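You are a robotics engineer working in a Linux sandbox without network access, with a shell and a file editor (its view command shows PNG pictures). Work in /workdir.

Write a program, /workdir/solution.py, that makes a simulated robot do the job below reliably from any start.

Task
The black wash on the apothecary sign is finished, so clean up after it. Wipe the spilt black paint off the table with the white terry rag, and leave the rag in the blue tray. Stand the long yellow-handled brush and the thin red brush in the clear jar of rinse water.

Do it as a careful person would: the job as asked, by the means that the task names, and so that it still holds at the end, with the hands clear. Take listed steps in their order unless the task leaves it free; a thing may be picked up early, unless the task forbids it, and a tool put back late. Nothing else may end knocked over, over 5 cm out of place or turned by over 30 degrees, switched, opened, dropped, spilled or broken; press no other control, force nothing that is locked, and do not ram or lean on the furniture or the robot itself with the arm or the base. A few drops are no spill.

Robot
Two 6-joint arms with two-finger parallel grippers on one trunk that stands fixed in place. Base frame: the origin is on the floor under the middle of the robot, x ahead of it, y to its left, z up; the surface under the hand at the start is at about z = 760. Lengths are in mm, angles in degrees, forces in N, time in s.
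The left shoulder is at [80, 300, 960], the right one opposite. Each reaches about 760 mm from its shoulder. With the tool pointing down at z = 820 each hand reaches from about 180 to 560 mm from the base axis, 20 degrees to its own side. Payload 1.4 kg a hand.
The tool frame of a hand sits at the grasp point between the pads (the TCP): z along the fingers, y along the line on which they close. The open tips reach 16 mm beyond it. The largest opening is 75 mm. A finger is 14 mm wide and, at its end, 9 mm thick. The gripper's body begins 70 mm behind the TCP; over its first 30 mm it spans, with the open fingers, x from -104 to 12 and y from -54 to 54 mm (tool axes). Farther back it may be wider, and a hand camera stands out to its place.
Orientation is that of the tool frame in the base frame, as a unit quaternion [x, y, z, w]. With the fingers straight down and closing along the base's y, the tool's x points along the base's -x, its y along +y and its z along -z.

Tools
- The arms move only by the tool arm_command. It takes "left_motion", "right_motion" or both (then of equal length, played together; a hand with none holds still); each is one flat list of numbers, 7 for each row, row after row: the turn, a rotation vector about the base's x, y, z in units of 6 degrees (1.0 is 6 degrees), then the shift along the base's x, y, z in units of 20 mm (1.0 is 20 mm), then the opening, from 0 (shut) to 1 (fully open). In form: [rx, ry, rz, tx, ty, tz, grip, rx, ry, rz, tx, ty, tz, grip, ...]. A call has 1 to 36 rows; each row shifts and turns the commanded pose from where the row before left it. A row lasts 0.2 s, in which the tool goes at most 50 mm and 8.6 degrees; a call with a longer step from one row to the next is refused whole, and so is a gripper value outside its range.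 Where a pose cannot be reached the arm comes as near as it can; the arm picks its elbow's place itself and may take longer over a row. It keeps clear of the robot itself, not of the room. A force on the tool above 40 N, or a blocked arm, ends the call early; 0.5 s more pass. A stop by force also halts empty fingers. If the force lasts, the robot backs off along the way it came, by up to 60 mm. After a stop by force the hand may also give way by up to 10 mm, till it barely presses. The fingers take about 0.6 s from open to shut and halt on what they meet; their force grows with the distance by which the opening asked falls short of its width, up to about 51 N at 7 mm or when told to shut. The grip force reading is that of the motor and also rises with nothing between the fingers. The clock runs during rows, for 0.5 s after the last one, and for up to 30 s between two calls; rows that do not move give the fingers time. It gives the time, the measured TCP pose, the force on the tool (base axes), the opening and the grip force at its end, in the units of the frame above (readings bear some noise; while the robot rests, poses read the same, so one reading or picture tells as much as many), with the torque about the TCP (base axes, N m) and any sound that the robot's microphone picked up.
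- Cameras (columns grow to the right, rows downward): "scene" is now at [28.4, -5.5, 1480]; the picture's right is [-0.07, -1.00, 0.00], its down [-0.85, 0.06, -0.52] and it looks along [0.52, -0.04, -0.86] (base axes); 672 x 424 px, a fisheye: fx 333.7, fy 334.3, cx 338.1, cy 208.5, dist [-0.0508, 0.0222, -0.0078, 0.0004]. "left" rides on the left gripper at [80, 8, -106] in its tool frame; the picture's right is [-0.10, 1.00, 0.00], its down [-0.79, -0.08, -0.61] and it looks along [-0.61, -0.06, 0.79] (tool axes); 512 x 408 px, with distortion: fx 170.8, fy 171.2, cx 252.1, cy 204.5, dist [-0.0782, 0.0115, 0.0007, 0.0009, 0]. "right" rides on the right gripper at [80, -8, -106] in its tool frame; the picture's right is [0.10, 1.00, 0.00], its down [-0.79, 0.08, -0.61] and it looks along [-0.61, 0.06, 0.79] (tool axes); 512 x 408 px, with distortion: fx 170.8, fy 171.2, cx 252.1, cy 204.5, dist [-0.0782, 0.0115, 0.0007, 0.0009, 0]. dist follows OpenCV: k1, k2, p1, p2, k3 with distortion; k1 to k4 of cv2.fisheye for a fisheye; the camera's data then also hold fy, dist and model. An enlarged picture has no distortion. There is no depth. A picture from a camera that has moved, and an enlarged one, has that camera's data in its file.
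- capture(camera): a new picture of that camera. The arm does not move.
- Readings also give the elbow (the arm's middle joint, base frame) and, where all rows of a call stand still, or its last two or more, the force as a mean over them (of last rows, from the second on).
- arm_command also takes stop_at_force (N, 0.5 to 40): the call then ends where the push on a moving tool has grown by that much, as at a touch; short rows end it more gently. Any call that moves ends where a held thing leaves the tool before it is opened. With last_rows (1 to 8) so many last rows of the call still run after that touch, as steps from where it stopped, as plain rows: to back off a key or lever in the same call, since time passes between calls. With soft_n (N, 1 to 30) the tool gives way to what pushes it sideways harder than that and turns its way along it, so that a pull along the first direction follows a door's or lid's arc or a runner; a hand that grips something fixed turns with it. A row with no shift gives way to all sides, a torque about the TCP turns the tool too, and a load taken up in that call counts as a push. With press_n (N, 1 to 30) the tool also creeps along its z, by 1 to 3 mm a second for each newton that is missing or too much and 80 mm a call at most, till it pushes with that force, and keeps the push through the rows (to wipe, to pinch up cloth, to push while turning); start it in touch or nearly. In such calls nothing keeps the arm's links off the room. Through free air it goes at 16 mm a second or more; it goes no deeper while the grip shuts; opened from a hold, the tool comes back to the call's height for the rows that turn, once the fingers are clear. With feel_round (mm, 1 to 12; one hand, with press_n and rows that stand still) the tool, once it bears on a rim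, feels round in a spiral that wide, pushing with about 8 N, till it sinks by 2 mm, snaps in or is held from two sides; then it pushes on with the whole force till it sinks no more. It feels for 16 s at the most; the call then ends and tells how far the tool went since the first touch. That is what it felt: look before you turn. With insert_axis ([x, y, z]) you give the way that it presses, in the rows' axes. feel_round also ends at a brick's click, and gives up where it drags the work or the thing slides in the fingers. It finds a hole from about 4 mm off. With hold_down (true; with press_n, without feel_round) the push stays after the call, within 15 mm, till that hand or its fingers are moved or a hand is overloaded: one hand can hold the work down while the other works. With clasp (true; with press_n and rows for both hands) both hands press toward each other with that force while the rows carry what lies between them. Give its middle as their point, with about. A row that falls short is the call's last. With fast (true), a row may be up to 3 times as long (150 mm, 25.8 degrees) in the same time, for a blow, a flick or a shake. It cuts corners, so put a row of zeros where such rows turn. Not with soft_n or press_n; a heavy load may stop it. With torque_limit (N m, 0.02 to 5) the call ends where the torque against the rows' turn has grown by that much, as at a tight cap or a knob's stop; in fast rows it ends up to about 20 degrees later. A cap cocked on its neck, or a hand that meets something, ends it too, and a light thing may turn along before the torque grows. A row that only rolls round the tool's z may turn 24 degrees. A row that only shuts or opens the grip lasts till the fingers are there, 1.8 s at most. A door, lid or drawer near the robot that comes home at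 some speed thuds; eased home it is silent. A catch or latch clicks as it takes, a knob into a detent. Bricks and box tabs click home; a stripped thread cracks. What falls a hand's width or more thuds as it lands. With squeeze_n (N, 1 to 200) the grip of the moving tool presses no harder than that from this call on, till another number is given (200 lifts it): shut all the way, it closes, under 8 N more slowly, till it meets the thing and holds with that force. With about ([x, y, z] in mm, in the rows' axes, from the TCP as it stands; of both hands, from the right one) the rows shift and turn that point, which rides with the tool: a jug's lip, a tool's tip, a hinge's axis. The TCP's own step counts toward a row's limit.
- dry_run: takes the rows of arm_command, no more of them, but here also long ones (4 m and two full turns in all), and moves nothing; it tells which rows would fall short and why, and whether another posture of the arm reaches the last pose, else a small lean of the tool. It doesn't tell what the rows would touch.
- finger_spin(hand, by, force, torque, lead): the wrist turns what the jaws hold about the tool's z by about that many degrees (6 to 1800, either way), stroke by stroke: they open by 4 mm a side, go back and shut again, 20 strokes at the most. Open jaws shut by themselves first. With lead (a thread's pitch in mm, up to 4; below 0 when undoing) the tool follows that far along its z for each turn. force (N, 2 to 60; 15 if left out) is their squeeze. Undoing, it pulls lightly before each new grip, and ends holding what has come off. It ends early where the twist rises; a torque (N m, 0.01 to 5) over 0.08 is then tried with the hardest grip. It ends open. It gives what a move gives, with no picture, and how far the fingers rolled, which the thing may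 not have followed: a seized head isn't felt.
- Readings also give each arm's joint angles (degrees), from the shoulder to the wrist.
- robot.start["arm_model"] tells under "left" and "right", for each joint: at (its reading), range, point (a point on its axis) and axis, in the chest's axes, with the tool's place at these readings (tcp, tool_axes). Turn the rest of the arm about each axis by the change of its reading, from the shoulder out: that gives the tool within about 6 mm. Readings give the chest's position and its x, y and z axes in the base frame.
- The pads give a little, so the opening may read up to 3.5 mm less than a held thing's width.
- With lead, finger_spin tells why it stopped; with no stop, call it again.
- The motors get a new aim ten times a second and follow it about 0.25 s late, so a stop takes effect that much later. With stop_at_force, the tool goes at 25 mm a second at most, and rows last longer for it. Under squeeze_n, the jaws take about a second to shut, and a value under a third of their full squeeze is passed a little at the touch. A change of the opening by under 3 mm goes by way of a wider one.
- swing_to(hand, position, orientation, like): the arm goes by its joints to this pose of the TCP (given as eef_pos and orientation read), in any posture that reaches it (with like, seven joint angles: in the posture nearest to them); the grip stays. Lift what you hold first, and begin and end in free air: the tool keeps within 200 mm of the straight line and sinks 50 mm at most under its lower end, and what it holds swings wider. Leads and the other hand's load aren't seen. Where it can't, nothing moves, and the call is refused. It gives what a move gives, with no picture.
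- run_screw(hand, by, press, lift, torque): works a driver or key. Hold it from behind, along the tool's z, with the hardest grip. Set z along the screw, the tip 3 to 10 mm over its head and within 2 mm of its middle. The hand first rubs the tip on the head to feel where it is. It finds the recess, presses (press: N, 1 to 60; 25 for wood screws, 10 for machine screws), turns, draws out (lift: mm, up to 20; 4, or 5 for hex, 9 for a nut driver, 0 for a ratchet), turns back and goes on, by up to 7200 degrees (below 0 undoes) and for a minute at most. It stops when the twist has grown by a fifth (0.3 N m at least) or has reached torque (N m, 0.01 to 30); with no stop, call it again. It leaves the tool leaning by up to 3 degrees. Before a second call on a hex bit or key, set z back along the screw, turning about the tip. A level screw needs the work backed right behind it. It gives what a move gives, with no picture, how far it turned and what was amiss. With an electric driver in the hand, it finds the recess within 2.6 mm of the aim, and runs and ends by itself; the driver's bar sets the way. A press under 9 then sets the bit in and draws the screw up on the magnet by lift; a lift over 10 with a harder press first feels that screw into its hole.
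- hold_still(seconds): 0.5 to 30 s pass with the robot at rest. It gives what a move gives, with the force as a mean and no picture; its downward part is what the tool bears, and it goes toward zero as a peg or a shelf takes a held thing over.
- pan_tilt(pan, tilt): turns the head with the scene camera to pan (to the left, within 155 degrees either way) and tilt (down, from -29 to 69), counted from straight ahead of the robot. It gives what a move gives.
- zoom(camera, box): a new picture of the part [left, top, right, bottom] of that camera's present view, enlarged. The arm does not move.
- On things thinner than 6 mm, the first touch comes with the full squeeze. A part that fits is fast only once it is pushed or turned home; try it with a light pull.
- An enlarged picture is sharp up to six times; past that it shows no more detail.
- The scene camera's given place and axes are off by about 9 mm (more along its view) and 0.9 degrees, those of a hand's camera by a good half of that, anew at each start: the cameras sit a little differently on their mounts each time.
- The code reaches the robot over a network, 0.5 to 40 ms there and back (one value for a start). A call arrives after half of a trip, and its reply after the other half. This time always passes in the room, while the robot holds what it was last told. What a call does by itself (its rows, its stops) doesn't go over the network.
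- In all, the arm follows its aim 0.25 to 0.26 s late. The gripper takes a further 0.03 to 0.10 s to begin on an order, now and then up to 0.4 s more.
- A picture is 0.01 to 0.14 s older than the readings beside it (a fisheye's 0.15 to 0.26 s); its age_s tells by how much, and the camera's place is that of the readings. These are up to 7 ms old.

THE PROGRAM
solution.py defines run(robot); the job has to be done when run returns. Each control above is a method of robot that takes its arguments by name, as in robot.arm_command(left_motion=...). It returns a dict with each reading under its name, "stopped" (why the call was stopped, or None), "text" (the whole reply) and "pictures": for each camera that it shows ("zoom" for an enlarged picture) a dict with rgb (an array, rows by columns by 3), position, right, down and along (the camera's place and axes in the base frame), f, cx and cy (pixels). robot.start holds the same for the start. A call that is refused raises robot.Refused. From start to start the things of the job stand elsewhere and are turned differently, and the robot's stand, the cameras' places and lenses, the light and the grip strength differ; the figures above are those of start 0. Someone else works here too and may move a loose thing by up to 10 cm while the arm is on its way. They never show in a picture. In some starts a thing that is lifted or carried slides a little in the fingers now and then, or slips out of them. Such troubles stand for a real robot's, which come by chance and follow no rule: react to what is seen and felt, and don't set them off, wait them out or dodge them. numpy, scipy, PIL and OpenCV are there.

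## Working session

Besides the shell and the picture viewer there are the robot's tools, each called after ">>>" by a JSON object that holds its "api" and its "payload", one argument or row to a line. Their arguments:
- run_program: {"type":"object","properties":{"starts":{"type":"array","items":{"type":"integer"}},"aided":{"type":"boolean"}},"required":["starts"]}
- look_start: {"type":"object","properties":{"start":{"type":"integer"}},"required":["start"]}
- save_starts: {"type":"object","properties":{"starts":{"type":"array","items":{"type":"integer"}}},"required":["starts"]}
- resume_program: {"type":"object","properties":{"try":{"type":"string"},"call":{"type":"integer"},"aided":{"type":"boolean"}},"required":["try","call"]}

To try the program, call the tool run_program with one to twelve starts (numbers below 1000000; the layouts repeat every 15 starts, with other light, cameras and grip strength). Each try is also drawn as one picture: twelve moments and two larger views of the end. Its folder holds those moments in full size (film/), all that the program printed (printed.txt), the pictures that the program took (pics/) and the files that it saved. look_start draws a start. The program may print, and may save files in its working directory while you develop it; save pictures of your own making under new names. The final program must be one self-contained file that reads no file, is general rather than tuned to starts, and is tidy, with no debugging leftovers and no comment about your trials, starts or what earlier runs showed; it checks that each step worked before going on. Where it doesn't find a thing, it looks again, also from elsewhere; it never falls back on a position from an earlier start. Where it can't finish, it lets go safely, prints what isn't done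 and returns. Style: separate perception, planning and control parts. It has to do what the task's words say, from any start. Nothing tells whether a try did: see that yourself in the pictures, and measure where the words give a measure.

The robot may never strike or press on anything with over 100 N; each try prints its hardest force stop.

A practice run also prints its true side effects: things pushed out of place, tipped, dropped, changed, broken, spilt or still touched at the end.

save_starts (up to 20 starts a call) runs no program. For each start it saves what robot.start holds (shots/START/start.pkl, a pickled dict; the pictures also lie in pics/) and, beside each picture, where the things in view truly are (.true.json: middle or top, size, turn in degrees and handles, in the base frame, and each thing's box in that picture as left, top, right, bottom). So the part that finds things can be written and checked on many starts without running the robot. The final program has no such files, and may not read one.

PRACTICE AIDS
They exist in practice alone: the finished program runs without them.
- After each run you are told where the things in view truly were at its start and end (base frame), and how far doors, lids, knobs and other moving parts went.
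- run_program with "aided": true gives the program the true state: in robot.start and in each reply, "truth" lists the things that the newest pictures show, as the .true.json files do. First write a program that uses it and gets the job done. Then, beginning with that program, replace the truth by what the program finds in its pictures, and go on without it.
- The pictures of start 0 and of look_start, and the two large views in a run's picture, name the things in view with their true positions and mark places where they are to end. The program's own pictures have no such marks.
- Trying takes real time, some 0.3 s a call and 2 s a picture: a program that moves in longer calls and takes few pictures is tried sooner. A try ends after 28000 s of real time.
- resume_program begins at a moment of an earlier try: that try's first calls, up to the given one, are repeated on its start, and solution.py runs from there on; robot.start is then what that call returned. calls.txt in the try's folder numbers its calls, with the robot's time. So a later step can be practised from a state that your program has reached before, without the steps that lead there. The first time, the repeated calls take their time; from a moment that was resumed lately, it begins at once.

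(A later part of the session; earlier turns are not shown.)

```bash
cd /workdir && cat parts/p2a_pictures.py parts/p2b_finders.py
```

```text
# ======================================================================================
# Perception: pictures, and flat charts of them, in colours relative to the bare table
# ======================================================================================

def ramp(value, low, high):
    """0 at low, 1 at high, straight in between."""
    return np.clip((value - low) / (high - low), 0, 1)


def blur(image, sigma):
    return cv2.GaussianBlur(np.asarray(image, np.float32), (0, 0), sigma)


def disc(radius):
    n = 2 * int(round(radius)) + 1
    return cv2.getStructuringElement(cv2.MORPH_ELLIPSE, (n, n))


class Camera:
    """A camera's place and lens."""

    def __init__(self, data):
        self.eye = np.array(data["position"], float)
        self.axes = np.array([data["right"], data["down"], data["along"]], float)
        self.focal = np.array([data["f"], data.get("fy", data["f"])], float)
        self.centre = np.array([data["cx"], data["cy"]], float)
        self.fisheye = data.get("model") == "fisheye"
        self.dist = np.array(data.get("dist", np.zeros(5)), float)
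        self.size = np.array(data["rgb"].shape[1::-1])

    def depth(self, points):
        return (points - self.eye) @ self.axes[2]

    def project(self, points):
        local = (points - self.eye) @ self.axes.T
        xy = local[..., :2] / np.maximum(local[..., 2:], 1e-3)
        r2 = np.maximum(dot(xy, xy), 1e-12)[..., None]
        if self.fisheye:
            angle = np.arctan(np.sqrt(r2))
            xy = xy * angle * np.polyval(np.r_[self.dist[::-1], 1], angle ** 2) / np.sqrt(r2)
        elif self.dist.any():
            k1, k2, p1, p2, k3 = self.dist
            r2, (x, y) = np.minimum(r2, 9.0), np.moveaxis(np.clip(xy, -3, 3), -1, 0)
            skew = np.stack([2 * p1 * x * y + 2 * p2 * x * x, 2 * p2 * x * y + 2 * p1 * y * y], -1) + r2 * [p2, p1]
            xy = xy * np.polyval([k3, k2, k1, 1], r2) + skew
        return np.clip(xy * self.focal + self.centre, -5000, 5000)


class Picture(Camera):
    """A picture as shade, redness and blueness against the bare table (all logarithmic).

    seen is False where the robot hides the view; hide() and hide_balls() mark such parts.
    """

    def __init__(self, data):
        super().__init__(data)
        self.rgb = data["rgb"]
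        self.seen = np.ones(self.rgb.shape[:2], np.uint8)
        self.colour = None

    def hide(self, corners, border):
        outline = cv2.convexHull(self.project(corners).astype(np.int32))
        cv2.fillConvexPoly(self.seen, outline, 0)
        cv2.polylines(self.seen, [outline], True, 0, 2 * border)

    def hide_balls(self, centres, radii):
        for centre, radius in zip(centres, radii):
            if self.depth(centre) > 2 * radius:
                side = unit(np.cross(centre - self.eye, self.axes[1]))
                ring = heading(np.arange(0, 360, 30.0))[:, :2] @ [side, np.cross(side, unit(centre - self.eye))]
                self.hide(centre + radius * ring, 1)

    def table_colour(self):
        """The bare table's colour at each pixel: a smooth surface through the plain, cool grey parts."""
        height, width = self.seen.shape
        small = cv2.resize(self.rgb, (width // 6, height // 6), interpolation=cv2.INTER_AREA)
        log = np.log(small.astype(np.float32) + 4)
        rough = cv2.morphologyEx(log[..., 1], cv2.MORPH_GRADIENT, disc(1))
        seen = cv2.resize(self.seen, log.shape[1::-1], interpolation=cv2.INTER_NEAREST) > 0
        red, blue = log[..., 0] - log[..., 1], log[..., 2] - log[..., 1]
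        plain = seen & (rough < 0.06) & (small[..., 1] > 60) & (small[..., 1] < 250) & (np.abs(red + 0.04) < 0.14)
        plain &= (blue - red > -0.05) & (blue - red < 0.4)
        if plain.sum() < 40:
            return np.full(self.rgb.shape, 150.0, np.float32)
        v, u = np.meshgrid(*[np.linspace(-1, 1, n) for n in plain.shape], indexing="ij")
        terms = np.stack([np.ones_like(u), u, v, u * u, u * v, v * v, u ** 3, u * u * v, u * v * v, v ** 3], -1)
        stiffness = np.diag([0, 2, 2, 3, 3, 3, 6, 6, 6, 6]) * 1e-3
        A, values = terms[plain], log[plain]
        weights = np.zeros((A.shape[1], 3))
        weights[0] = np.median(values, axis=0)
        for tolerance in (3.0, 2.0, 1.5, 1.0, 1.0, 1.0):
            off = values - A @ weights
            miss = (off[:, 1] / 0.07) ** 2 + ((off[:, 2] - off[:, 0]) / 0.025) ** 2
            w = 1 / (1 + miss / tolerance ** 2) ** 2
            w /= w.sum()
            weights = np.linalg.solve(A.T @ (A * w[:, None]) + stiffness, A.T @ (values * w[:, None]))
        return np.exp(cv2.resize((terms @ weights).astype(np.float32), (width, height))) - 4

    def relative_colour(self):
        if self.colour is None:
            log = np.log((self.rgb.astype(np.float32) / self.table_colour() + 0.1) / 1.1)
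            self.colour = np.stack([log.mean(-1), log[..., 0] - log[..., 1], log[..., 2] - log[..., 1]], -1)
        return self.colour

    def sample(self, points):
        """Colour and visibility on a grid of points in space."""
        uv = self.project(points).astype(np.float32)
        colour = cv2.remap(self.relative_colour(), uv, None, cv2.INTER_LINEAR, borderMode=cv2.BORDER_REPLICATE)
        return colour, (cv2.remap(self.seen, uv, None, cv2.INTER_NEAREST) > 0) & (self.depth(points) > 1)


class Chart:
    """What the pictures show of a rectangle in space; rows run along the first axis, columns along the second."""

    def __init__(self, pictures, middle, half, step, axes=((1, 0, 0), (0, 1, 0))):
        self.pictures, self.step, self.axes = pictures, step, np.array(axes, float)
        half = np.broadcast_to(np.asarray(half, float), 2)
        self.corner = np.asarray(middle, float) - half @ self.axes
        self.points = self.place(np.moveaxis(np.indices((2 * half / step).astype(int) + 1), 0, -1))
        colour, self.seen = np.zeros(self.points.shape, np.float32), np.zeros(self.points.shape[:2], bool)
        for picture in pictures:
            values, seen = picture.sample(self.points)
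            colour[seen & ~self.seen] = values[seen & ~self.seen]
            self.seen |= seen
        self.shade, self.red, self.blue = (np.ascontiguousarray(colour[..., i]) for i in range(3))
        self.warmth = self.red - self.blue

    def place(self, cells):
        return self.corner + (np.asarray(cells) * self.step) @ self.axes

    def cell(self, points):
        return (points - self.corner) @ self.axes.T / self.step

    def read(self, image, points):
        cells = np.moveaxis(self.cell(points), -1, 0)
        return ndimage.map_coordinates(np.asarray(image, np.float32), cells, order=1)

    def smooth(self, image, mm):
        return blur(image, mm / self.step)

    def morph(self, image, operation, mm):
        return cv2.morphologyEx(np.asarray(image, np.float32), operation, disc(mm / self.step))

    def patches(self, mask, least_area):
        """The mask's connected parts that cover at least so many square millimetres."""
        labels, count = ndimage.label(mask)
        areas = np.bincount(labels.ravel(), minlength=count + 1) * self.step ** 2
        return [labels == i for i in range(1, count + 1) if areas[i] >= least_area]

    def bare(self):
        """Where the table shows, lit or in soft shadow."""
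        shade, warmth, red = (self.smooth(c, 1.5) for c in (self.shade, self.warmth, self.red))
        return self.seen & (shade > -0.42) & (shade < 0.2) & (np.abs(warmth) < 0.085) & (np.abs(red) < 0.07)


# ======================================================================================
# Perception: finding the things of the job
# ======================================================================================

Tray = namedtuple("Tray", "middle axis")
Patch = namedtuple("Patch", "middle axis points")
# tip is the end of the bristles, and pointing the way from the handle toward it.
Stick = namedtuple("Stick", "tip pointing scale match")
# bands are the coloured stretches: (from, to) in mm from the tip, and their widths there.
Brush = namedtuple("Brush", "name length bands handle marks lying_height holds")

JAR_RINGS = [(h, 53.0) for h in (15, 27, 41, 55, 69, 83, 97)] + [(118, 47.5), (129, 47.0), (129, 47.0)]


def yellow_paint(chart):
    return ramp(chart.red, 0.04, 0.14) * ramp(-chart.blue, 0.1, 0.3) * ramp(chart.red, 0.5, 0.36)


def red_paint(chart):
    return ramp(chart.red + 0.8 * np.minimum(chart.blue, 0), 0.12, 0.4)


def red_paint_or_bristles(chart):
    return ramp(chart.red, 0.08, 0.35)


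YELLOW_BRUSH = Brush("yellow brush", 330.0, [(78, 161, 13, 12), (186, 300, 11.5, 7)],
                     yellow_paint, yellow_paint, 7.0, (165.0, 185.0, 205.0, 225.0))
RED_BRUSH = Brush("red brush", 180.0, [(1, 15, 6, 6), (49, 180, 6, 6)],
                  red_paint, red_paint_or_bristles, 3.0, (130.0, 142.0))


def as_patch(chart, mask):
    points = chart.points[mask]
    middle = points.mean(0)
    return Patch(middle, np.linalg.svd(points - middle, full_matrices=False)[2][0], points)


def table_top(chart):
    """The part of the chart that the table covers, with all that lies on it."""
    parts = chart.patches(chart.morph(chart.bare(), cv2.MORPH_OPEN, 6) > 0, 2000)
    top = np.zeros(chart.seen.shape, np.uint8)
    if parts:
        cv2.fillConvexPoly(top, cv2.convexHull(cv2.findNonZero(max(parts, key=np.sum).astype(np.uint8))), 1)
    return top > 0


def behind_jar(chart, jar, border):
    """The part of a level chart that is seen through the jar."""
    mask = np.zeros(chart.seen.shape, bool)
    if jar is not None:
        eye = chart.pictures[0].eye
        for height in np.linspace(0, JAR_HEIGHT, 8):
            spread = (eye[2] - chart.corner[2]) / (eye[2] - TABLE_Z - height)
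            middle = eye + (jar + height * UP - eye) * spread
            mask |= np.linalg.norm(chart.points - middle, axis=-1) < JAR_RADIUS * spread + border
    return mask


def find_tray(pictures, middle, half):
    """The blue patch with the tray's outline."""
    chart = Chart(pictures, on_table(middle, TRAY_HEIGHT / 2), half, 1.5)
    blue = chart.seen & (chart.smooth(chart.warmth, 1.0) < -0.16) & (chart.red < -0.06) & (chart.blue > 0)
    best, least = None, 30.0
    for mask in chart.patches(chart.morph(blue, cv2.MORPH_CLOSE, 4) > 0, 3000):
        corners = chart.place(cv2.boxPoints(cv2.minAreaRect(np.argwhere(mask).astype(np.float32))))
        sides = sorted((corners[1] - corners[0], corners[2] - corners[1]), key=np.linalg.norm, reverse=True)
        misfit = np.abs(np.linalg.norm(sides, axis=1) - 2 * TRAY_HALF - 5).sum()
        if misfit < least:
            best, least = Tray(on_table(corners.mean(0)), unit(sides[0])), misfit
    return best


def jar_guesses(pictures, middle, half):
    """Places, the likeliest first, where there is a disc with the murky tint of the rinse water."""
    chart = Chart(pictures, on_table(middle, 25), half, 3.0)
    warmth, shade = chart.smooth(chart.warmth, 3), chart.smooth(chart.shade, 3)
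    murky = ramp(warmth, 0.03, 0.07) * ramp(warmth, 0.25, 0.17) * ramp(-shade, 0.2, 0.35) * ramp(-shade, 0.9, 0.7)
    kernel = disc(48 / chart.step).astype(np.float32)
    share = cv2.filter2D((murky * chart.seen).astype(np.float32), -1, kernel / kernel.sum())
    guesses = []
    while len(guesses) < 3 and share.max() > 0.35:
        guesses.append(on_table(chart.points[chart.smooth(share, 6) == chart.smooth(share, 6).max()][0]))
        share[np.linalg.norm(chart.points[..., :2] - guesses[-1][:2], axis=-1) < 90] = 0
    return guesses


def fit_jar(picture, guess, reach=36.0):
    """The middle of the jar's foot, from its rim and ribs in a close picture; None if they aren't there."""
    colour = picture.relative_colour()
    pixels_per_mm = picture.focal[0] / picture.depth(guess + 0.5 * JAR_HEIGHT * UP)
    tint = 3 * (colour[..., 1] - colour[..., 2]) + 0.6 * colour[..., 0]
    ridges = np.clip(blur(tint, 0.8 * pixels_per_mm) - blur(tint, 2.2 * pixels_per_mm), -0.05, 0.05) * picture.seen
    rings = np.concatenate([r * heading(np.arange(0, 360, 5.0)) + h * UP for h, r in JAR_RINGS])
    for span, step in ((reach, 1.5), (1.5, 0.5)):
        offsets = np.arange(-span, span + 0.1, step)
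        places = guess + np.array([(x, y, 0) for x, y in product(offsets, offsets)])
        uv = picture.project(places[:, None] + rings).astype(np.float32)
        seen = cv2.remap(picture.seen, uv, None, cv2.INTER_NEAREST).mean(1)
        strength = cv2.remap(ridges, uv, None, cv2.INTER_LINEAR).mean(1) / np.maximum(seen, 0.4)
        guess = places[np.argmax(strength)]
    return guess if strength.max() > 0.011 else None


def find_spill(pictures, middle, half, jar):
    """The even, dark grey patch with a sharp edge that has the bare table round it."""
    chart = Chart(pictures, on_table(middle), half, 1.5)
    shade, red, blue = (chart.smooth(c, 1.5) for c in (chart.shade, chart.red, chart.blue))
    grey = (shade < -0.42) & (shade > -0.85) & (np.abs(red) < 0.05) & (np.abs(blue + 0.03) < 0.055)
    grey &= chart.seen & table_top(chart) & ~behind_jar(chart, jar, -4)
    best, most = None, 0.0
    for mask in chart.patches(chart.morph(grey, cv2.MORPH_OPEN, 4) > 0, 300):
        away = ndimage.distance_transform_edt(~mask) * chart.step
        round_it = (away > 4) & (away < 10) & chart.seen
        light = np.mean(shade[round_it] > np.median(shade[mask]) + 0.33) if round_it.any() else 0
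        score = light * np.mean(chart.bare()[round_it]) * min(mask.sum() * chart.step ** 2, 2500) if light > 0.45 else 0
        if score > most:
            best, most = as_patch(chart, mask), score
    return best


def find_rag(pictures, middle, half, jar, hint=None):
    """The white patch with the crimson stain; where that is folded away, the plain white one near the hint."""
    chart = Chart(pictures, on_table(middle, 10), half, 1.5)
    shade, red, blue = (chart.smooth(c, 1.5) for c in (chart.shade, chart.red, chart.blue))
    warmth = red - blue
    white = (shade + 1.5 * warmth > 0.13) | ((warmth > 0.045) & (shade > -0.35) & ~behind_jar(chart, jar, 4))
    white &= (np.abs(warmth - 0.06) < 0.1) & (red > -0.02) & chart.seen
    stain = chart.morph(chart.seen & (red > 0.12) & (blue > -0.02), cv2.MORPH_OPEN, 6) > 0
    solid = ndimage.binary_fill_holes(chart.morph(white | stain, cv2.MORPH_CLOSE, 2) > 0)
    cores = chart.patches(ndimage.distance_transform_edt(solid) * chart.step > 20, 100)
    best, most = None, -np.inf
    for core in cores:
        mask = solid & (ndimage.distance_transform_edt(~core) * chart.step < 27)
        area = chart.step ** 2
        if not 3000 < mask.sum() * area < 26000 or np.mean(white[mask]) < 0.5:
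            continue
        patch = as_patch(chart, mask)
        crimson = np.sum(mask & stain & (red > 0.4) & (blue > 0.02)) * area
        other_paint = np.sum(mask & ((blue < -0.2) | (shade < -1.1))) * area
        near = hint is not None and np.linalg.norm(patch.middle[:2] - hint[:2])
        if crimson < 60 and (hint is None or near > 260 or other_paint > 500):
            continue
        score = min(crimson, 200) - 0.3 * other_paint - near
        if score > most:
            best, most = patch._replace(middle=on_table(patch.middle)), score
    return best


def strongest_lines(chart, weight, length, count):
    """The middles and directions of the straight stretches that gather most of the weight."""
    points, weights = chart.points[weight > 0.2], weight[weight > 0.2]
    lines = []
    while len(lines) < count and len(points) > 20:
        flat, best = (points - chart.corner) @ chart.axes.T, (0,)
        for angle in np.arange(0, 180, 2.0):
            cells = (flat @ turn(UP, angle)[:2, :2] / 3).astype(int)
            low = cells.min(0)
            votes = np.zeros(cells.max(0) - low + 1, np.float32)
            np.add.at(votes, tuple((cells - low).T), weights)
            votes = cv2.boxFilter(votes, -1, (3, int(length / 3)), normalize=False, borderType=cv2.BORDER_CONSTANT)
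            if votes.max() > best[0]:
                best = (votes.max(), angle, (np.unravel_index(np.argmax(votes), votes.shape) + low + 0.5) * 3)
        middle = chart.corner + (turn(UP, best[1])[:2, :2] @ best[2]) @ chart.axes
        way = heading(best[1])[:2] @ chart.axes
        for _ in range(3):
            inside = segment_distance(points, middle - 0.6 * length * way, middle + 0.6 * length * way) < 9
            middle = np.average(points[inside], axis=0, weights=weights[inside])
            way = np.linalg.svd((points[inside] - middle) * np.sqrt(weights[inside, None]), full_matrices=False)[2][0]
        lines.append((middle, way))
        points, weights = points[~inside], weights[~inside]
    return lines


def match_bands(chart, brush, middle, way, scales):
    """Slide the brush's bands along a line, both ways round, to where they fit its colours best."""
    strip = Chart(chart.pictures, middle, (1.2 * brush.length, 15), 1.0, (way, np.cross(np.cross(*chart.axes), way)))
    marks = brush.marks(strip)
    width = np.maximum(marks[:, 7:24].sum(1) - 17 * np.minimum(marks[:, :4].mean(1), marks[:, -4:].mean(1)), 0)
    seen = strip.seen[:, 11:20].all(1)
    width = np.minimum(width, 1.3 * max(band[2] for band in brush.bands))[seen]
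    along = dot(strip.points[:, 15] - middle, way)[seen]
    best = Stick(middle, way, 1.0, 0.0)
    for sign, scale in product((1, -1), scales):
        tips = np.arange(0, 1.05 * scale * brush.length)
        from_tip = (tips[:, None] - sign * along) / scale
        expected = sum(ramp(from_tip, a - 1.5, a + 1.5) * ramp(from_tip, b + 1.5, b - 1.5)
                       * np.interp(from_tip, (a, b), (wide, narrow)) for a, b, wide, narrow in brush.bands)
        near = (from_tip > -40) & (from_tip < brush.length + 50)
        match = expected @ width / np.sqrt((expected ** 2).sum(1) * (near @ width ** 2) + 1e-6)
        match *= ramp((expected > 1).sum(1), 15, 45) * ramp(expected @ width / ((expected ** 2).sum(1) + 1e-6), 0.1, 0.3)
        if match.max() > best.match:
            best = Stick(middle + sign * tips[np.argmax(match)] * way, sign * way, scale, match.max())
    return best


def find_stick(chart, brush, allowed=True, scales=(1.0,), least=0.85):
    """The brush as it appears on the chart."""
    paint = brush.handle(chart) * chart.seen
    thin = (paint - chart.morph(paint, cv2.MORPH_OPEN, 10)) * allowed
    length = brush.bands[-1][1] - max(brush.bands[0][0], 49)
    sticks = [match_bands(chart, brush, *line, scales) for line in strongest_lines(chart, thin, length, 3)]
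    best = max(sticks, key=lambda stick: stick.match, default=None)
    return best if best is not None and best.match > least else None


def find_lying_brush(pictures, middle, half, brush):
    chart = Chart(pictures, on_table(middle, brush.lying_height), half, 1.5)
    return find_stick(chart, brush, table_top(chart), (0.96, 0.98, 1.0, 1.02, 1.04))
```

```bash
cd /workdir && cat dev.py t9.py mont.py tab.py; cat exp/base.py exp/arm.py exp/e5.py; ls runs; nproc
```

```text
import glob, json, pickle, os, sys, time
from PIL import Image
for f in sorted(glob.glob('/workdir/parts/p*.py')): exec(compile(open(f).read(), f, 'exec'))
np.set_printoptions(precision=1, suppress=True, linewidth=170)
def data(path):
    d = json.load(open(path[:-4] + '.json')); d['rgb'] = np.array(Image.open(path).convert('RGB')); return d
def pic(path): return Picture(data(path))
def flip(a): return np.ascontiguousarray(a[::-1, ::-1])
def gray(a, lo, hi): return np.repeat((255 * ramp(flip(np.asarray(a, float)), lo, hi)).astype(np.uint8)[..., None], 3, -1)
def rel(c):
    g = c.shade - (c.red + c.blue) / 3
    return flip(np.clip((np.exp(np.stack([g + c.red, g, g + c.blue], -1)) * 1.1 - .1) * 150 * c.seen[..., None], 0, 255).astype(np.uint8))
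def px(c, p):
    r, k = c.cell(np.asarray(p, float)); return int(c.seen.shape[1] - 1 - k), int(c.seen.shape[0] - 1 - r)
def tile(ims, cols, out='view/a.png'):
    H = max(i.shape[0] for i in ims); W = max(i.shape[1] for i in ims)
    m = np.zeros((H * ((len(ims) + cols - 1) // cols), W * cols, 3), np.uint8)
    for k, i in enumerate(ims): m[(k // cols) * H:(k // cols) * H + i.shape[0], (k % cols) * W:(k % cols) * W + i.shape[1]] = i
    Image.fromarray(m).save(out)
def truth(i):
    T = {}
    for c in ('scene', 'left', 'right'):
        for t in json.load(open(f'/workdir/shots/{i % 15}/pics/000_{c}.true.json'))['things']:
            if 'centre' in t: T.setdefault(t['name'], t)
    return T
exec(open('dev.py').read())
ims=[]
M,H=[470,30],[350,680]
for i in (1,2,3,4,5,6,7,8,9,11,12,13):
    T=truth(i);fs=sorted(glob.glob(f'runs/009_start{i}/pics/*_zoom.png'))
    P=[pic(f) for f in fs[:2]]; t=time.time()
    e=lambda p,n:(p-T[n]['centre'])[:2]
    tray=find_tray(P,M,H); g=jar_guesses(P,M,H); jar=fit_jar(pic(fs[2]),g[0])
    sp=find_spill(P,M,H,jar); rag=find_rag(P,M,H,jar)
    out=[i,'tray',e(tray.middle,'sorting tray'),round((azimuth(tray.axis)-T['sorting tray']['yaw']+90)%180-90),'jar',len(g),e(g[0],'water jar'),e(jar,'water jar'),'spill',sp.middle[:2],'rag',e(rag.middle,'terry rag'),round(azimuth(rag.axis)%180)]
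    for b,n in ((YELLOW_BRUSH,'flat paint brush'),(RED_BRUSH,'detail brush')):
        s=find_lying_brush(P,M,H,b); out+=[b.name[:3],e(s.tip-s.pointing*b.length/2,n),round((azimuth(s.pointing)-T[n]['yaw']+180)%360-180,1),s.scale,round(s.match,2)]
    print(*out,round(time.time()-t,1))
    c=Chart(P,rag.middle+10*UP,130,1.); im=rel(c)
    for p in rag.points[::3]: cv2.circle(im,px(c,p),0,(0,0,255))
    ims.append(im)
tile(ims,6)
import sys
from PIL import Image, ImageDraw
def mont(out,files,cols=3,w=None):
    ims=[Image.open(f).convert('RGB') for f in files]
    if w: ims=[i.resize((w,int(i.height*w/i.width)),Image.LANCZOS) for i in ims]
    W=max(i.width for i in ims);H=max(i.height for i in ims)
    rows=(len(ims)+cols-1)//cols
    m=Image.new('RGB',(W*cols,H*rows))
    for k,i in enumerate(ims):
        m.paste(i,((k%cols)*W,(k//cols)*H))
        ImageDraw.Draw(m).text(((k%cols)*W+3,(k//cols)*H+3),'/'.join(files[k].split('/')[-3:]).replace('/pics','').replace('.png',''),fill=(255,0,255))
    m.save(out)
if __name__=='__main__':
    mont(sys.argv[1],sys.argv[4:],int(sys.argv[2]),int(sys.argv[3]) or None)
import json,pickle,os,sys
import numpy as np
for i in map(int,sys.argv[1:]):
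    if not os.path.exists(f'shots/{i}'): continue
    s=pickle.load(open(f'shots/{i}/start.pkl','rb'))
    print('---',i,'L',s['left_eef_pos'],'R',s['right_eef_pos'],'pt',s['head pan, tilt'],'cam',s['pictures']['scene']['position'], s['pictures']['scene']['f'])
    seen=set()
    for c in ('scene','left','right'):
        for t in json.load(open(f'shots/{i}/pics/000_{c}.true.json'))['things']:
            if t['name'] in('terry rag','sorting tray','flat paint brush','water jar','detail brush','apothecary sign','pearl grey paint tube') and 'centre' in t and t['name'] not in seen:
                seen.add(t['name'])
                print('  ',t['name'].ljust(22),t['centre'],t.get('yaw'),t.get('tilt'),t.get('size'),t.get('foot_top_z'),t.get('corners',''),t.get('top_z',''))
import numpy as np, pickle
from scipy.spatial.transform import Rotation as Rot
np.set_printoptions(precision=1, suppress=True, linewidth=160)
SIDE = {'left': 1.0, 'right': -1.0}
UPPER, FORE, FORE_BEND = 264.0, float(np.hypot(245, 60)), float(np.degrees(np.arctan2(60, 245)))
LIM = np.array([[-148, 148], [-88, 118], [2, 175], [-88, 88], [-88, 88], [-118, 118]], float)
def unit(v):
    v = np.asarray(v, float); return v / np.linalg.norm(v)
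def rot(axis, deg):
    return Rot.from_rotvec(unit(axis) * np.radians(deg)).as_matrix()
def fk(hand, q):
    az, sh, el, pi, yaw, roll = np.radians(q)
    r = np.array([np.cos(az), np.sin(az), 0]); n = np.array([-np.sin(az), np.cos(az), 0]); up = np.array([0, 0, 1.])
    d = lambda a: r * np.sin(a) + up * np.cos(a)
    S = np.array([60, 300 * SIDE[hand], 960]) + 20 * r
    E = S + UPPER * d(sh); J = E + FORE * d(sh + el - np.radians(FORE_BEND))
    u = d(sh + el + pi); W = J + 74 * u
    z = u * np.cos(yaw) + n * np.sin(yaw); y0 = n * np.cos(yaw) - u * np.sin(yaw); x0 = np.cross(y0, z)
    x = x0 * np.cos(roll) + y0 * np.sin(roll)
    R = np.stack([x, np.cross(z, x), z], 1)
    return W + 166.3 * z + 44 * x, R
def ik(hand, p, R):
    x, z = R[:, 0], R[:, 2]
    W = p - 166.3 * z - 44 * x - np.array([60, 300 * SIDE[hand], 960])
    az = np.arctan2(W[1], W[0]); r = np.array([np.cos(az), np.sin(az), 0]); n = np.array([-np.sin(az), np.cos(az), 0])
    yaw = np.arcsin(np.clip(z @ n, -1, 1)); tot = np.arctan2(z @ r, z[2]) % (2 * np.pi)
    u = r * np.sin(tot) + np.array([0, 0, np.cos(tot)])
    y0 = n * np.cos(yaw) - u * np.sin(yaw); x0 = np.cross(y0, z)
    roll = np.arctan2(x @ y0, x @ x0)
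    a, b = W @ r - 20 - 74 * np.sin(tot), W[2] - 74 * np.cos(tot)
    c = (a * a + b * b - UPPER ** 2 - FORE ** 2) / (2 * UPPER * FORE)
    if abs(c) > 1: return None
    bend = np.arccos(c)
    sh = np.arctan2(a, b) - np.arctan2(FORE * np.sin(bend), UPPER + FORE * c)
    el = bend + np.radians(FORE_BEND)
    return np.degrees([az, sh, el, tot - sh - el, yaw, roll])
def pose(r, h):
    return np.array(r[h + '_eef_pos']), Rot.from_quat(r[h + '_orientation']).as_matrix()
def rv(R): return np.degrees(Rot.from_matrix(R).as_rotvec())
def rows_between(poses, grip):
    out = []
    for (p0, R0), (p1, R1) in zip(poses, poses[1:]):
        out += list(rv(R1 @ R0.T) / 6) + list((p1 - p0) / 20) + [grip]
    return [float(v) for v in out]
def line(a, b, mm=25, deg=6):
    w = rv(b[1] @ a[1].T); n = int(max(1, np.ceil(np.linalg.norm(b[0] - a[0]) / mm), np.ceil(np.linalg.norm(w) / deg)))
    return [(a[0] + (b[0] - a[0]) * t, Rot.from_rotvec(np.radians(w) * t).as_matrix() @ a[1]) for t in np.linspace(0, 1, n + 1)]
def jline(h, a, b, mm=30, deg=6):
    qa, qb = ik(h, *a), ik(h, *b)
    n = 1
    while True:
        P = [fk(h, qa + (qb - qa) * t) for t in np.linspace(0, 1, n + 1)]
        if all(np.linalg.norm(v[0] - u[0]) < mm and np.linalg.norm(rv(v[1] @ u[1].T)) < deg for u, v in zip(P, P[1:])): return P
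        n += 1
def orient(zdir, ydir):
    z = unit(zdir); y = unit(ydir - z * (z @ ydir)); return np.stack([np.cross(y, z), y, z], 1)
def tilted(az, tilt, roll=0):
    return rot([0, 0, 1], az) @ rot([0, 1, 0], 180 - tilt) @ rot([0, 0, 1], roll)
class Arm:
    def __init__(s, robot, h):
        s.robot, s.h = robot, h; s.r = robot.start; s.cmd = pose(s.r, h); s.grip = 1.0 if s.r[h + '_gripper_width'] > 60 else 0.0
    def send(s, P, tag='', still=0, **k):
        P = P + [P[-1]] * still
        for i in range(0, len(P) - 1, 36):
            s.r = s.robot.arm_command(**{s.h + '_motion': rows_between(P[i:i + 37], s.grip)}, **k)
            if s.r['stopped']: break
        s.cmd = P[-1]
        s.show(tag)
        if s.r['stopped']: s.cmd = pose(s.r, s.h)
        return s.r
    def show(s, tag):
        m = pose(s.r, s.h); r = s.r
        extra = [l for l in r['text'].split('\n') if not l.startswith(('left_', 'right_', 'chest', 'head', 'clock', 'left joints', 'right joints'))]
        print(f"{r['clock']:.1f}", tag, 'cmd', s.cmd[0], 'err', m[0] - s.cmd[0], rv(m[1] @ s.cmd[1].T), 'tipz %.1f' % (m[0] + 16 * m[1][:, 2])[2], 'F', r[s.h + '_force'], 'w', r[s.h + '_gripper_width'], r[s.h + '_grasp_force'], r['stopped'], extra)
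    def go(s, p, R, tag='go', **k): return s.send(jline(s.h, s.cmd, (np.array(p, float), R)), tag, **k)
    def lin(s, d, tag='lin', mm=25, **k): return s.send(line(s.cmd, (s.cmd[0] + np.array(d, float), s.cmd[1]), mm), tag, **k)
    def set(s, g, n=4, **k):
        s.grip = g; return s.send([s.cmd] * (n + 1), 'grip', **k)
def zoom_at(robot, P, half=45):
    v = View(robot.capture(camera='scene')['pictures']['scene']) if not hasattr(zoom_at, 'v') else zoom_at.v
    zoom_at.v = v
    u = v.project(np.array(P, float))
    return robot.zoom(camera='scene', box=[int(u[0] - half), int(u[1] - half), int(u[0] + half), int(u[1] + half)])
def tr(r, name):
    return [t for t in r.get('truth', []) if t['name'] == name and 'centre' in t]
def run(robot):
    import json
    A = {h: Arm(robot, h) for h in ('left', 'right')}
    P = {}
    for h, a in A.items():
        q0 = ik(h, *a.cmd); up = ik(h, a.cmd[0] + [-20, 0, 75], a.cmd[1]); 
        up = np.array([q0[0], 10, 100, 62, 0, 0.]); q1 = np.array([85 * SIDE[h], 10, 100, 62, 0, 0.])
        P[h] = [fk(h, q0 + (up - q0) * t) for t in np.linspace(0, 1, 9)] + [fk(h, up + (q1 - up) * t) for t in np.linspace(0, 1, 15)[1:]]
    r = robot.arm_command(left_motion=rows_between(P['left'], .6), right_motion=rows_between(P['right'], .6))
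    r = robot.pan_tilt(pan=0, tilt=58)
    state = {k: r[k] for k in r if k.startswith(('left_', 'right_'))}
    r = robot.capture(camera='scene'); v = View(r['pictures']['scene']); truth = r['truth']
    for box in ([70, 70, 370, 370], [306, 70, 606, 370]):
        robot.zoom(camera='scene', box=box)
    for name, half in (('water jar', 50), ('sorting tray', 55), ('terry rag', 50), ('detail brush', 55), ('flat paint brush', 70)):
        t = tr(r, name)
        if t:
            u = v.project(np.array(t[0]['centre']))
            robot.zoom(camera='scene', box=[int(u[0] - half), int(u[1] - half), int(u[0] + half), int(u[1] + half)])
    json.dump({'truth': truth, 'state': state}, open('truth.json', 'w'))
003_start0
004_start1
005_start0
006_start0
007_start0
008_start0
008_start30
009_start1
009_start11
009_start12
009_start13
009_start2
009_start3
009_start4
009_start5
009_start6
009_start7
009_start8
009_start9
2
```

View /workdir/start0/pics/000_scene.png

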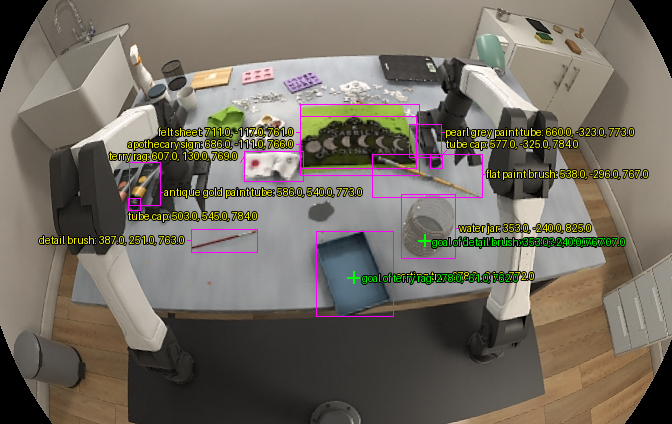

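```bash
cd /workdir && python3 mont.py view/a.png 4 420 $(for i in 1 2 3 4 5 6 7 8 9 11 12 13; do ls runs/009_start$i/pics/*_zoom.png | sed -n 3p; done) && python3 tab.py 0 1 2 3 4 5 6 7 8 9 11 12 13 14 | cut -c1-110
```

```text
--- 0 L [399.4, 299.7, 893.1] R [498.8, -298.9, 887.9] pt [-4.2, 58.8] cam [  28.4   -5.5 1480. ] 333.7
   terry rag              [607.0, 130.0, 769.0] None None None None [[651.0, 207.0, 766.0], [570.0, 207.0, 764
   flat paint brush       [538.0, -296.0, 767.0] 63.0 11 [330.0, 16.0, 10.0] [756.0, 779.0]  
   water jar              [353.0, -240.0, 825.0] -42.0 0 [106.0, 103.0, 130.0] [760.0, 890.0]  
   detail brush           [387.0, 251.0, 763.0] -78.0 0 [180.0, 6.0, 6.0] [760.0, 766.0]  
   pearl grey paint tube  [660.0, -323.0, 773.0] 92.0 82 [68.0, 43.0, 170.0] [740.0, 805.0]  
   apothecary sign        [686.0, -111.0, 766.0] -90.0 0 [328.0, 198.0, 10.0] [761.0, 771.0]  
   sorting tray           [278.0, -61.0, 772.0] -166.0 0 [180.0, 120.0, 25.0] [760.0, 785.0]  
--- 1 L [397.7, 300.9, 884.5] R [306.2, -300.0, 884.0] pt [-12.4, 49.0] cam [  38.2  -18.5 1493.8] 333.7
   terry rag              [657.0, 130.0, 769.0] None None None None [[701.0, 207.0, 766.0], [620.0, 207.0, 764
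   flat paint brush       [588.0, -296.0, 767.0] 63.0 11 [330.0, 16.0, 10.0] [756.0, 779.0]  
   water jar              [436.0, -308.0, 825.0] -92.0 0 [106.0, 103.0, 130.0] [760.0, 890.0]  
   detail brush           [362.0, 163.0, 763.0] 148.0 0 [180.0, 6.0, 6.0] [760.0, 766.0]  
   sorting tray           [346.0, -37.0, 772.0] 103.0 0 [180.0, 120.0, 25.0] [760.0, 785.0]  
   pearl grey paint tube  [710.0, -323.0, 773.0] 92.0 82 [68.0, 43.0, 170.0] [740.0, 805.0]  
--- 2 L [400.7, 299.7, 889.2] R [306.7, -299.4, 884.2] pt [-2.2, 52.1] cam [  36.8   -3.2 1489.2] 333.7
   terry rag              [607.0, 130.0, 769.0] None None None None [[651.0, 207.0, 766.0], [570.0, 207.0, 764
   flat paint brush       [538.0, -296.0, 767.0] 63.0 11 [330.0, 16.0, 10.0] [756.0, 779.0]  
   water jar              [430.0, -210.0, 825.0] -90.0 0 [106.0, 103.0, 130.0] [760.0, 890.0]  
   detail brush           [333.0, 161.0, 763.0] -46.0 0 [180.0, 6.0, 6.0] [760.0, 766.0]  
   sorting tray           [290.0, -84.0, 772.0] 89.0 0 [180.0, 120.0, 25.0] [760.0, 785.0]  
   pearl grey paint tube  [660.0, -323.0, 773.0] 92.0 82 [68.0, 43.0, 170.0] [740.0, 805.0]  
--- 3 L [396.8, 300.9, 885.4] R [397.3, -299.9, 884.4] pt [-0.5, 46.7] cam [ 4.2600e+01 -8.0000e-01  1.4973e+0
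   terry rag              [408.0, 521.0, 769.0] None None None None [[385.0, 607.0, 766.0], [327.0, 549.0, 764
   flat paint brush       [661.0, 171.0, 767.0] 108.0 11 [330.0, 16.0, 10.0] [756.0, 779.0]  
   water jar              [559.0, 41.0, 825.0] -38.0 0 [106.0, 103.0, 130.0] [760.0, 890.0]  
   detail brush           [238.0, 433.0, 763.0] -126.0 0 [180.0, 6.0, 6.0] [760.0, 766.0]  
   sorting tray           [330.0, 125.0, 772.0] 125.0 0 [180.0, 120.0, 25.0] [760.0, 785.0]  
   apothecary sign        [634.0, 407.0, 766.0] -45.0 0 [328.0, 198.0, 10.0] [761.0, 771.0]  
   pearl grey paint tube  [766.0, 238.0, 773.0] 137.0 82 [68.0, 43.0, 170.0] [740.0, 805.0]  
--- 4 L [393.7, 299.8, 892.3] R [499.0, -299.2, 887.9] pt [-14.1, 67.1] cam [  15.1  -15.3 1470.1] 333.7
   terry rag              [607.0, 230.0, 769.0] None None None None [[651.0, 307.0, 766.0], [570.0, 307.0, 764
   flat paint brush       [538.0, -196.0, 767.0] 63.0 11 [330.0, 16.0, 10.0] [756.0, 779.0]  
   water jar              [372.0, -231.0, 825.0] 63.0 0 [106.0, 103.0, 130.0] [760.0, 890.0]  
   detail brush           [305.0, 203.0, 763.0] 88.0 0 [180.0, 6.0, 6.0] [760.0, 766.0]  
   pearl grey paint tube  [660.0, -223.0, 773.0] 92.0 82 [68.0, 43.0, 170.0] [740.0, 805.0]  
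   sorting tray           [293.0, -51.0, 772.0] -26.0 0 [180.0, 120.0, 25.0] [760.0, 785.0]  
   apothecary sign        [686.0, -11.0, 766.0] -90.0 0 [328.0, 198.0, 10.0] [761.0, 771.0]  
--- 5 L [397.5, 300.3, 885.9] R [306.4, -300.3, 884.5] pt [10.4, 60.7] cam [  24.9   13.  1477.6] 333.7
   terry rag              [657.0, 80.0, 769.0] None None None None [[701.0, 157.0, 766.0], [620.0, 157.0, 764.
   flat paint brush       [588.0, -346.0, 767.0] 63.0 11 [330.0, 16.0, 10.0] [756.0, 779.0]  
   water jar              [390.0, -244.0, 825.0] -4.0 0 [106.0, 103.0, 130.0] [760.0, 890.0]  
   detail brush           [485.0, 285.0, 763.0] -154.0 0 [180.0, 6.0, 6.0] [760.0, 766.0]  
   sorting tray           [334.0, -65.0, 772.0] -10.0 0 [180.0, 120.0, 25.0] [760.0, 785.0]  
   pearl grey paint tube  [710.0, -373.0, 773.0] 92.0 82 [68.0, 43.0, 170.0] [740.0, 805.0]  
--- 6 L [397.8, 302.3, 885.3] R [306.3, -302.3, 884.4] pt [18.9, 45.2] cam [  39.3   29.3 1499.7] 333.7
   terry rag              [607.0, 130.0, 769.0] None None None None [[651.0, 207.0, 766.0], [570.0, 207.0, 764
   flat paint brush       [538.0, -296.0, 767.0] 63.0 11 [330.0, 16.0, 10.0] [756.0, 779.0]  
   water jar              [430.0, -210.0, 825.0] -90.0 0 [106.0, 103.0, 130.0] [760.0, 890.0]  
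   detail brush           [303.0, 241.0, 763.0] 50.0 0 [180.0, 6.0, 6.0] [760.0, 766.0]  
   sorting tray           [250.0, -188.0, 772.0] -91.0 0 [180.0, 120.0, 25.0] [760.0, 785.0]  
   pearl grey paint tube  [660.0, -323.0, 773.0] 92.0 82 [68.0, 43.0, 170.0] [740.0, 805.0]  
--- 7 L [397.8, 299.9, 884.8] R [496.0, -299.3, 873.6] pt [-30.0, 56.7] cam [  21.   -38.6 1482.7] 333.7
   terry rag              [657.0, 80.0, 769.0] None None None None [[701.0, 157.0, 766.0], [620.0, 157.0, 764.
   flat paint brush       [588.0, -346.0, 767.0] 63.0 11 [330.0, 16.0, 10.0] [756.0, 779.0]  
   water jar              [371.0, -266.0, 825.0] 7.0 0 [106.0, 103.0, 130.0] [760.0, 890.0]  
   detail brush           [495.0, 200.0, 763.0] 98.0 0 [180.0, 6.0, 6.0] [760.0, 766.0]  
   pearl grey paint tube  [710.0, -373.0, 773.0] 92.0 82 [68.0, 43.0, 170.0] [740.0, 805.0]  
   sorting tray           [326.0, -97.0, 772.0] 179.0 0 [180.0, 120.0, 25.0] [760.0, 785.0]  
   apothecary sign        [736.0, -161.0, 766.0] -90.0 0 [328.0, 198.0, 10.0] [761.0, 771.0]  
--- 8 L [397.0, 297.4, 886.5] R [396.6, -300.4, 885.8] pt [23.3, 68.6] cam [   9.8   24.1 1468.4] 333.7
   terry rag              [657.0, 80.0, 769.0] None None None None [[701.0, 157.0, 766.0], [620.0, 157.0, 764.
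   flat paint brush       [588.0, -346.0, 767.0] 63.0 11 [330.0, 16.0, 10.0] [756.0, 779.0]  
   water jar              [480.0, -260.0, 825.0] -90.0 0 [106.0, 103.0, 130.0] [760.0, 890.0]  
   detail brush           [479.0, 218.0, 763.0] 138.0 0 [180.0, 6.0, 6.0] [760.0, 766.0]  
   sorting tray           [334.0, -43.0, 772.0] -5.0 0 [180.0, 120.0, 25.0] [760.0, 785.0]  
   pearl grey paint tube  [710.0, -373.0, 773.0] 92.0 82 [68.0, 43.0, 170.0] [740.0, 805.0]  
   apothecary sign        [736.0, -161.0, 766.0] -90.0 0 [328.0, 198.0, 10.0] [761.0, 771.0]  
--- 9 L [396.3, 299.6, 884.8] R [306.2, -299.7, 884.4] pt [-12.7, 68.8] cam [  13.   -13.3 1468.3] 333.7
   terry rag              [607.0, 130.0, 769.0] None None None None [[651.0, 207.0, 766.0], [570.0, 207.0, 764
   flat paint brush       [538.0, -296.0, 767.0] 63.0 11 [330.0, 16.0, 10.0] [756.0, 779.0]  
   water jar              [430.0, -210.0, 825.0] -90.0 0 [106.0, 103.0, 130.0] [760.0, 890.0]  
   detail brush           [291.0, 155.0, 763.0] 151.0 0 [180.0, 6.0, 6.0] [760.0, 766.0]  
   sorting tray           [266.0, -242.0, 772.0] 95.0 0 [180.0, 120.0, 25.0] [760.0, 785.0]  
   pearl grey paint tube  [660.0, -323.0, 773.0] 92.0 82 [68.0, 43.0, 170.0] [740.0, 805.0]  
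--- 11 L [397.4, 300.5, 884.8] R [399.2, -301.9, 884.4] pt [18.1, 51.9] cam [  33.    25.9 1489.6] 333.7
   terry rag              [657.0, 130.0, 769.0] None None None None [[701.0, 207.0, 766.0], [620.0, 207.0, 764
   flat paint brush       [588.0, -296.0, 767.0] 63.0 11 [330.0, 16.0, 10.0] [756.0, 779.0]  
   water jar              [480.0, -210.0, 825.0] -90.0 0 [106.0, 103.0, 130.0] [760.0, 890.0]  
   detail brush           [464.0, 224.0, 763.0] -97.0 0 [180.0, 6.0, 6.0] [760.0, 766.0]  
   sorting tray           [332.0, -135.0, 772.0] 88.0 0 [180.0, 120.0, 25.0] [760.0, 785.0]  
   pearl grey paint tube  [710.0, -323.0, 773.0] 92.0 82 [68.0, 43.0, 170.0] [740.0, 805.0]  
   apothecary sign        [736.0, -111.0, 766.0] -90.0 0 [328.0, 198.0, 10.0] [761.0, 771.0]  
--- 12 L [398.5, 303.0, 887.3] R [398.6, -300.6, 885.8] pt [-14.3, 68.8] cam [  12.7  -15.  1468.3] 333.7
   terry rag              [657.0, 80.0, 769.0] None None None None [[701.0, 157.0, 766.0], [620.0, 157.0, 764.
   flat paint brush       [588.0, -346.0, 767.0] 63.0 11 [330.0, 16.0, 10.0] [756.0, 779.0]  
   water jar              [480.0, -260.0, 825.0] -90.0 0 [106.0, 103.0, 130.0] [760.0, 890.0]  
   detail brush           [470.0, 277.0, 763.0] 17.0 0 [180.0, 6.0, 6.0] [760.0, 766.0]  
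   sorting tray           [340.0, -160.0, 772.0] -90.0 0 [180.0, 120.0, 25.0] [760.0, 785.0]  
   pearl grey paint tube  [710.0, -373.0, 773.0] 92.0 82 [68.0, 43.0, 170.0] [740.0, 805.0]  
   apothecary sign        [736.0, -161.0, 766.0] -90.0 0 [328.0, 198.0, 10.0] [761.0, 771.0]  
--- 13 L [397.8, 299.4, 884.9] R [399.0, -303.0, 884.8] pt [-4.7, 56.7] cam [  31.1   -6.3 1482.8] 333.7
   terry rag              [657.0, 30.0, 769.0] None None None None [[701.0, 107.0, 766.0], [620.0, 107.0, 764.
   flat paint brush       [588.0, -396.0, 767.0] 63.0 11 [330.0, 16.0, 10.0] [756.0, 779.0]  
   water jar              [480.0, -310.0, 825.0] -90.0 0 [106.0, 103.0, 130.0] [760.0, 890.0]  
   detail brush           [426.0, 15.0, 763.0] -157.0 0 [180.0, 6.0, 6.0] [760.0, 766.0]  
   sorting tray           [323.0, -186.0, 772.0] 90.0 0 [180.0, 120.0, 25.0] [760.0, 785.0]  
   pearl grey paint tube  [710.0, -423.0, 773.0] 92.0 82 [68.0, 43.0, 170.0] [740.0, 805.0]  
   apothecary sign        [736.0, -211.0, 766.0] -90.0 0 [328.0, 198.0, 10.0] [761.0, 771.0]  
--- 14 L [399.3, 298.9, 886.4] R [397.6, -302.7, 885.9] pt [-2.3, 51.3] cam [  37.7   -3.3 1490.5] 333.7
   terry rag              [657.0, 80.0, 769.0] None None None None [[701.0, 157.0, 766.0], [620.0, 157.0, 764.
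   flat paint brush       [588.0, -346.0, 767.0] 63.0 11 [330.0, 16.0, 10.0] [756.0, 779.0]  
   water jar              [480.0, -260.0, 825.0] -90.0 0 [106.0, 103.0, 130.0] [760.0, 890.0]  
   detail brush           [472.0, 192.0, 763.0] 74.0 0 [180.0, 6.0, 6.0] [760.0, 766.0]  
   sorting tray           [325.0, -87.0, 772.0] 57.0 0 [180.0, 120.0, 25.0] [760.0, 785.0]  
   pearl grey paint tube  [710.0, -373.0, 773.0] 92.0 82 [68.0, 43.0, 170.0] [740.0, 805.0]  
   apothecary sign        [736.0, -161.0, 766.0] -90.0 0 [328.0, 198.0, 10.0] [761.0, 771.0]  
```

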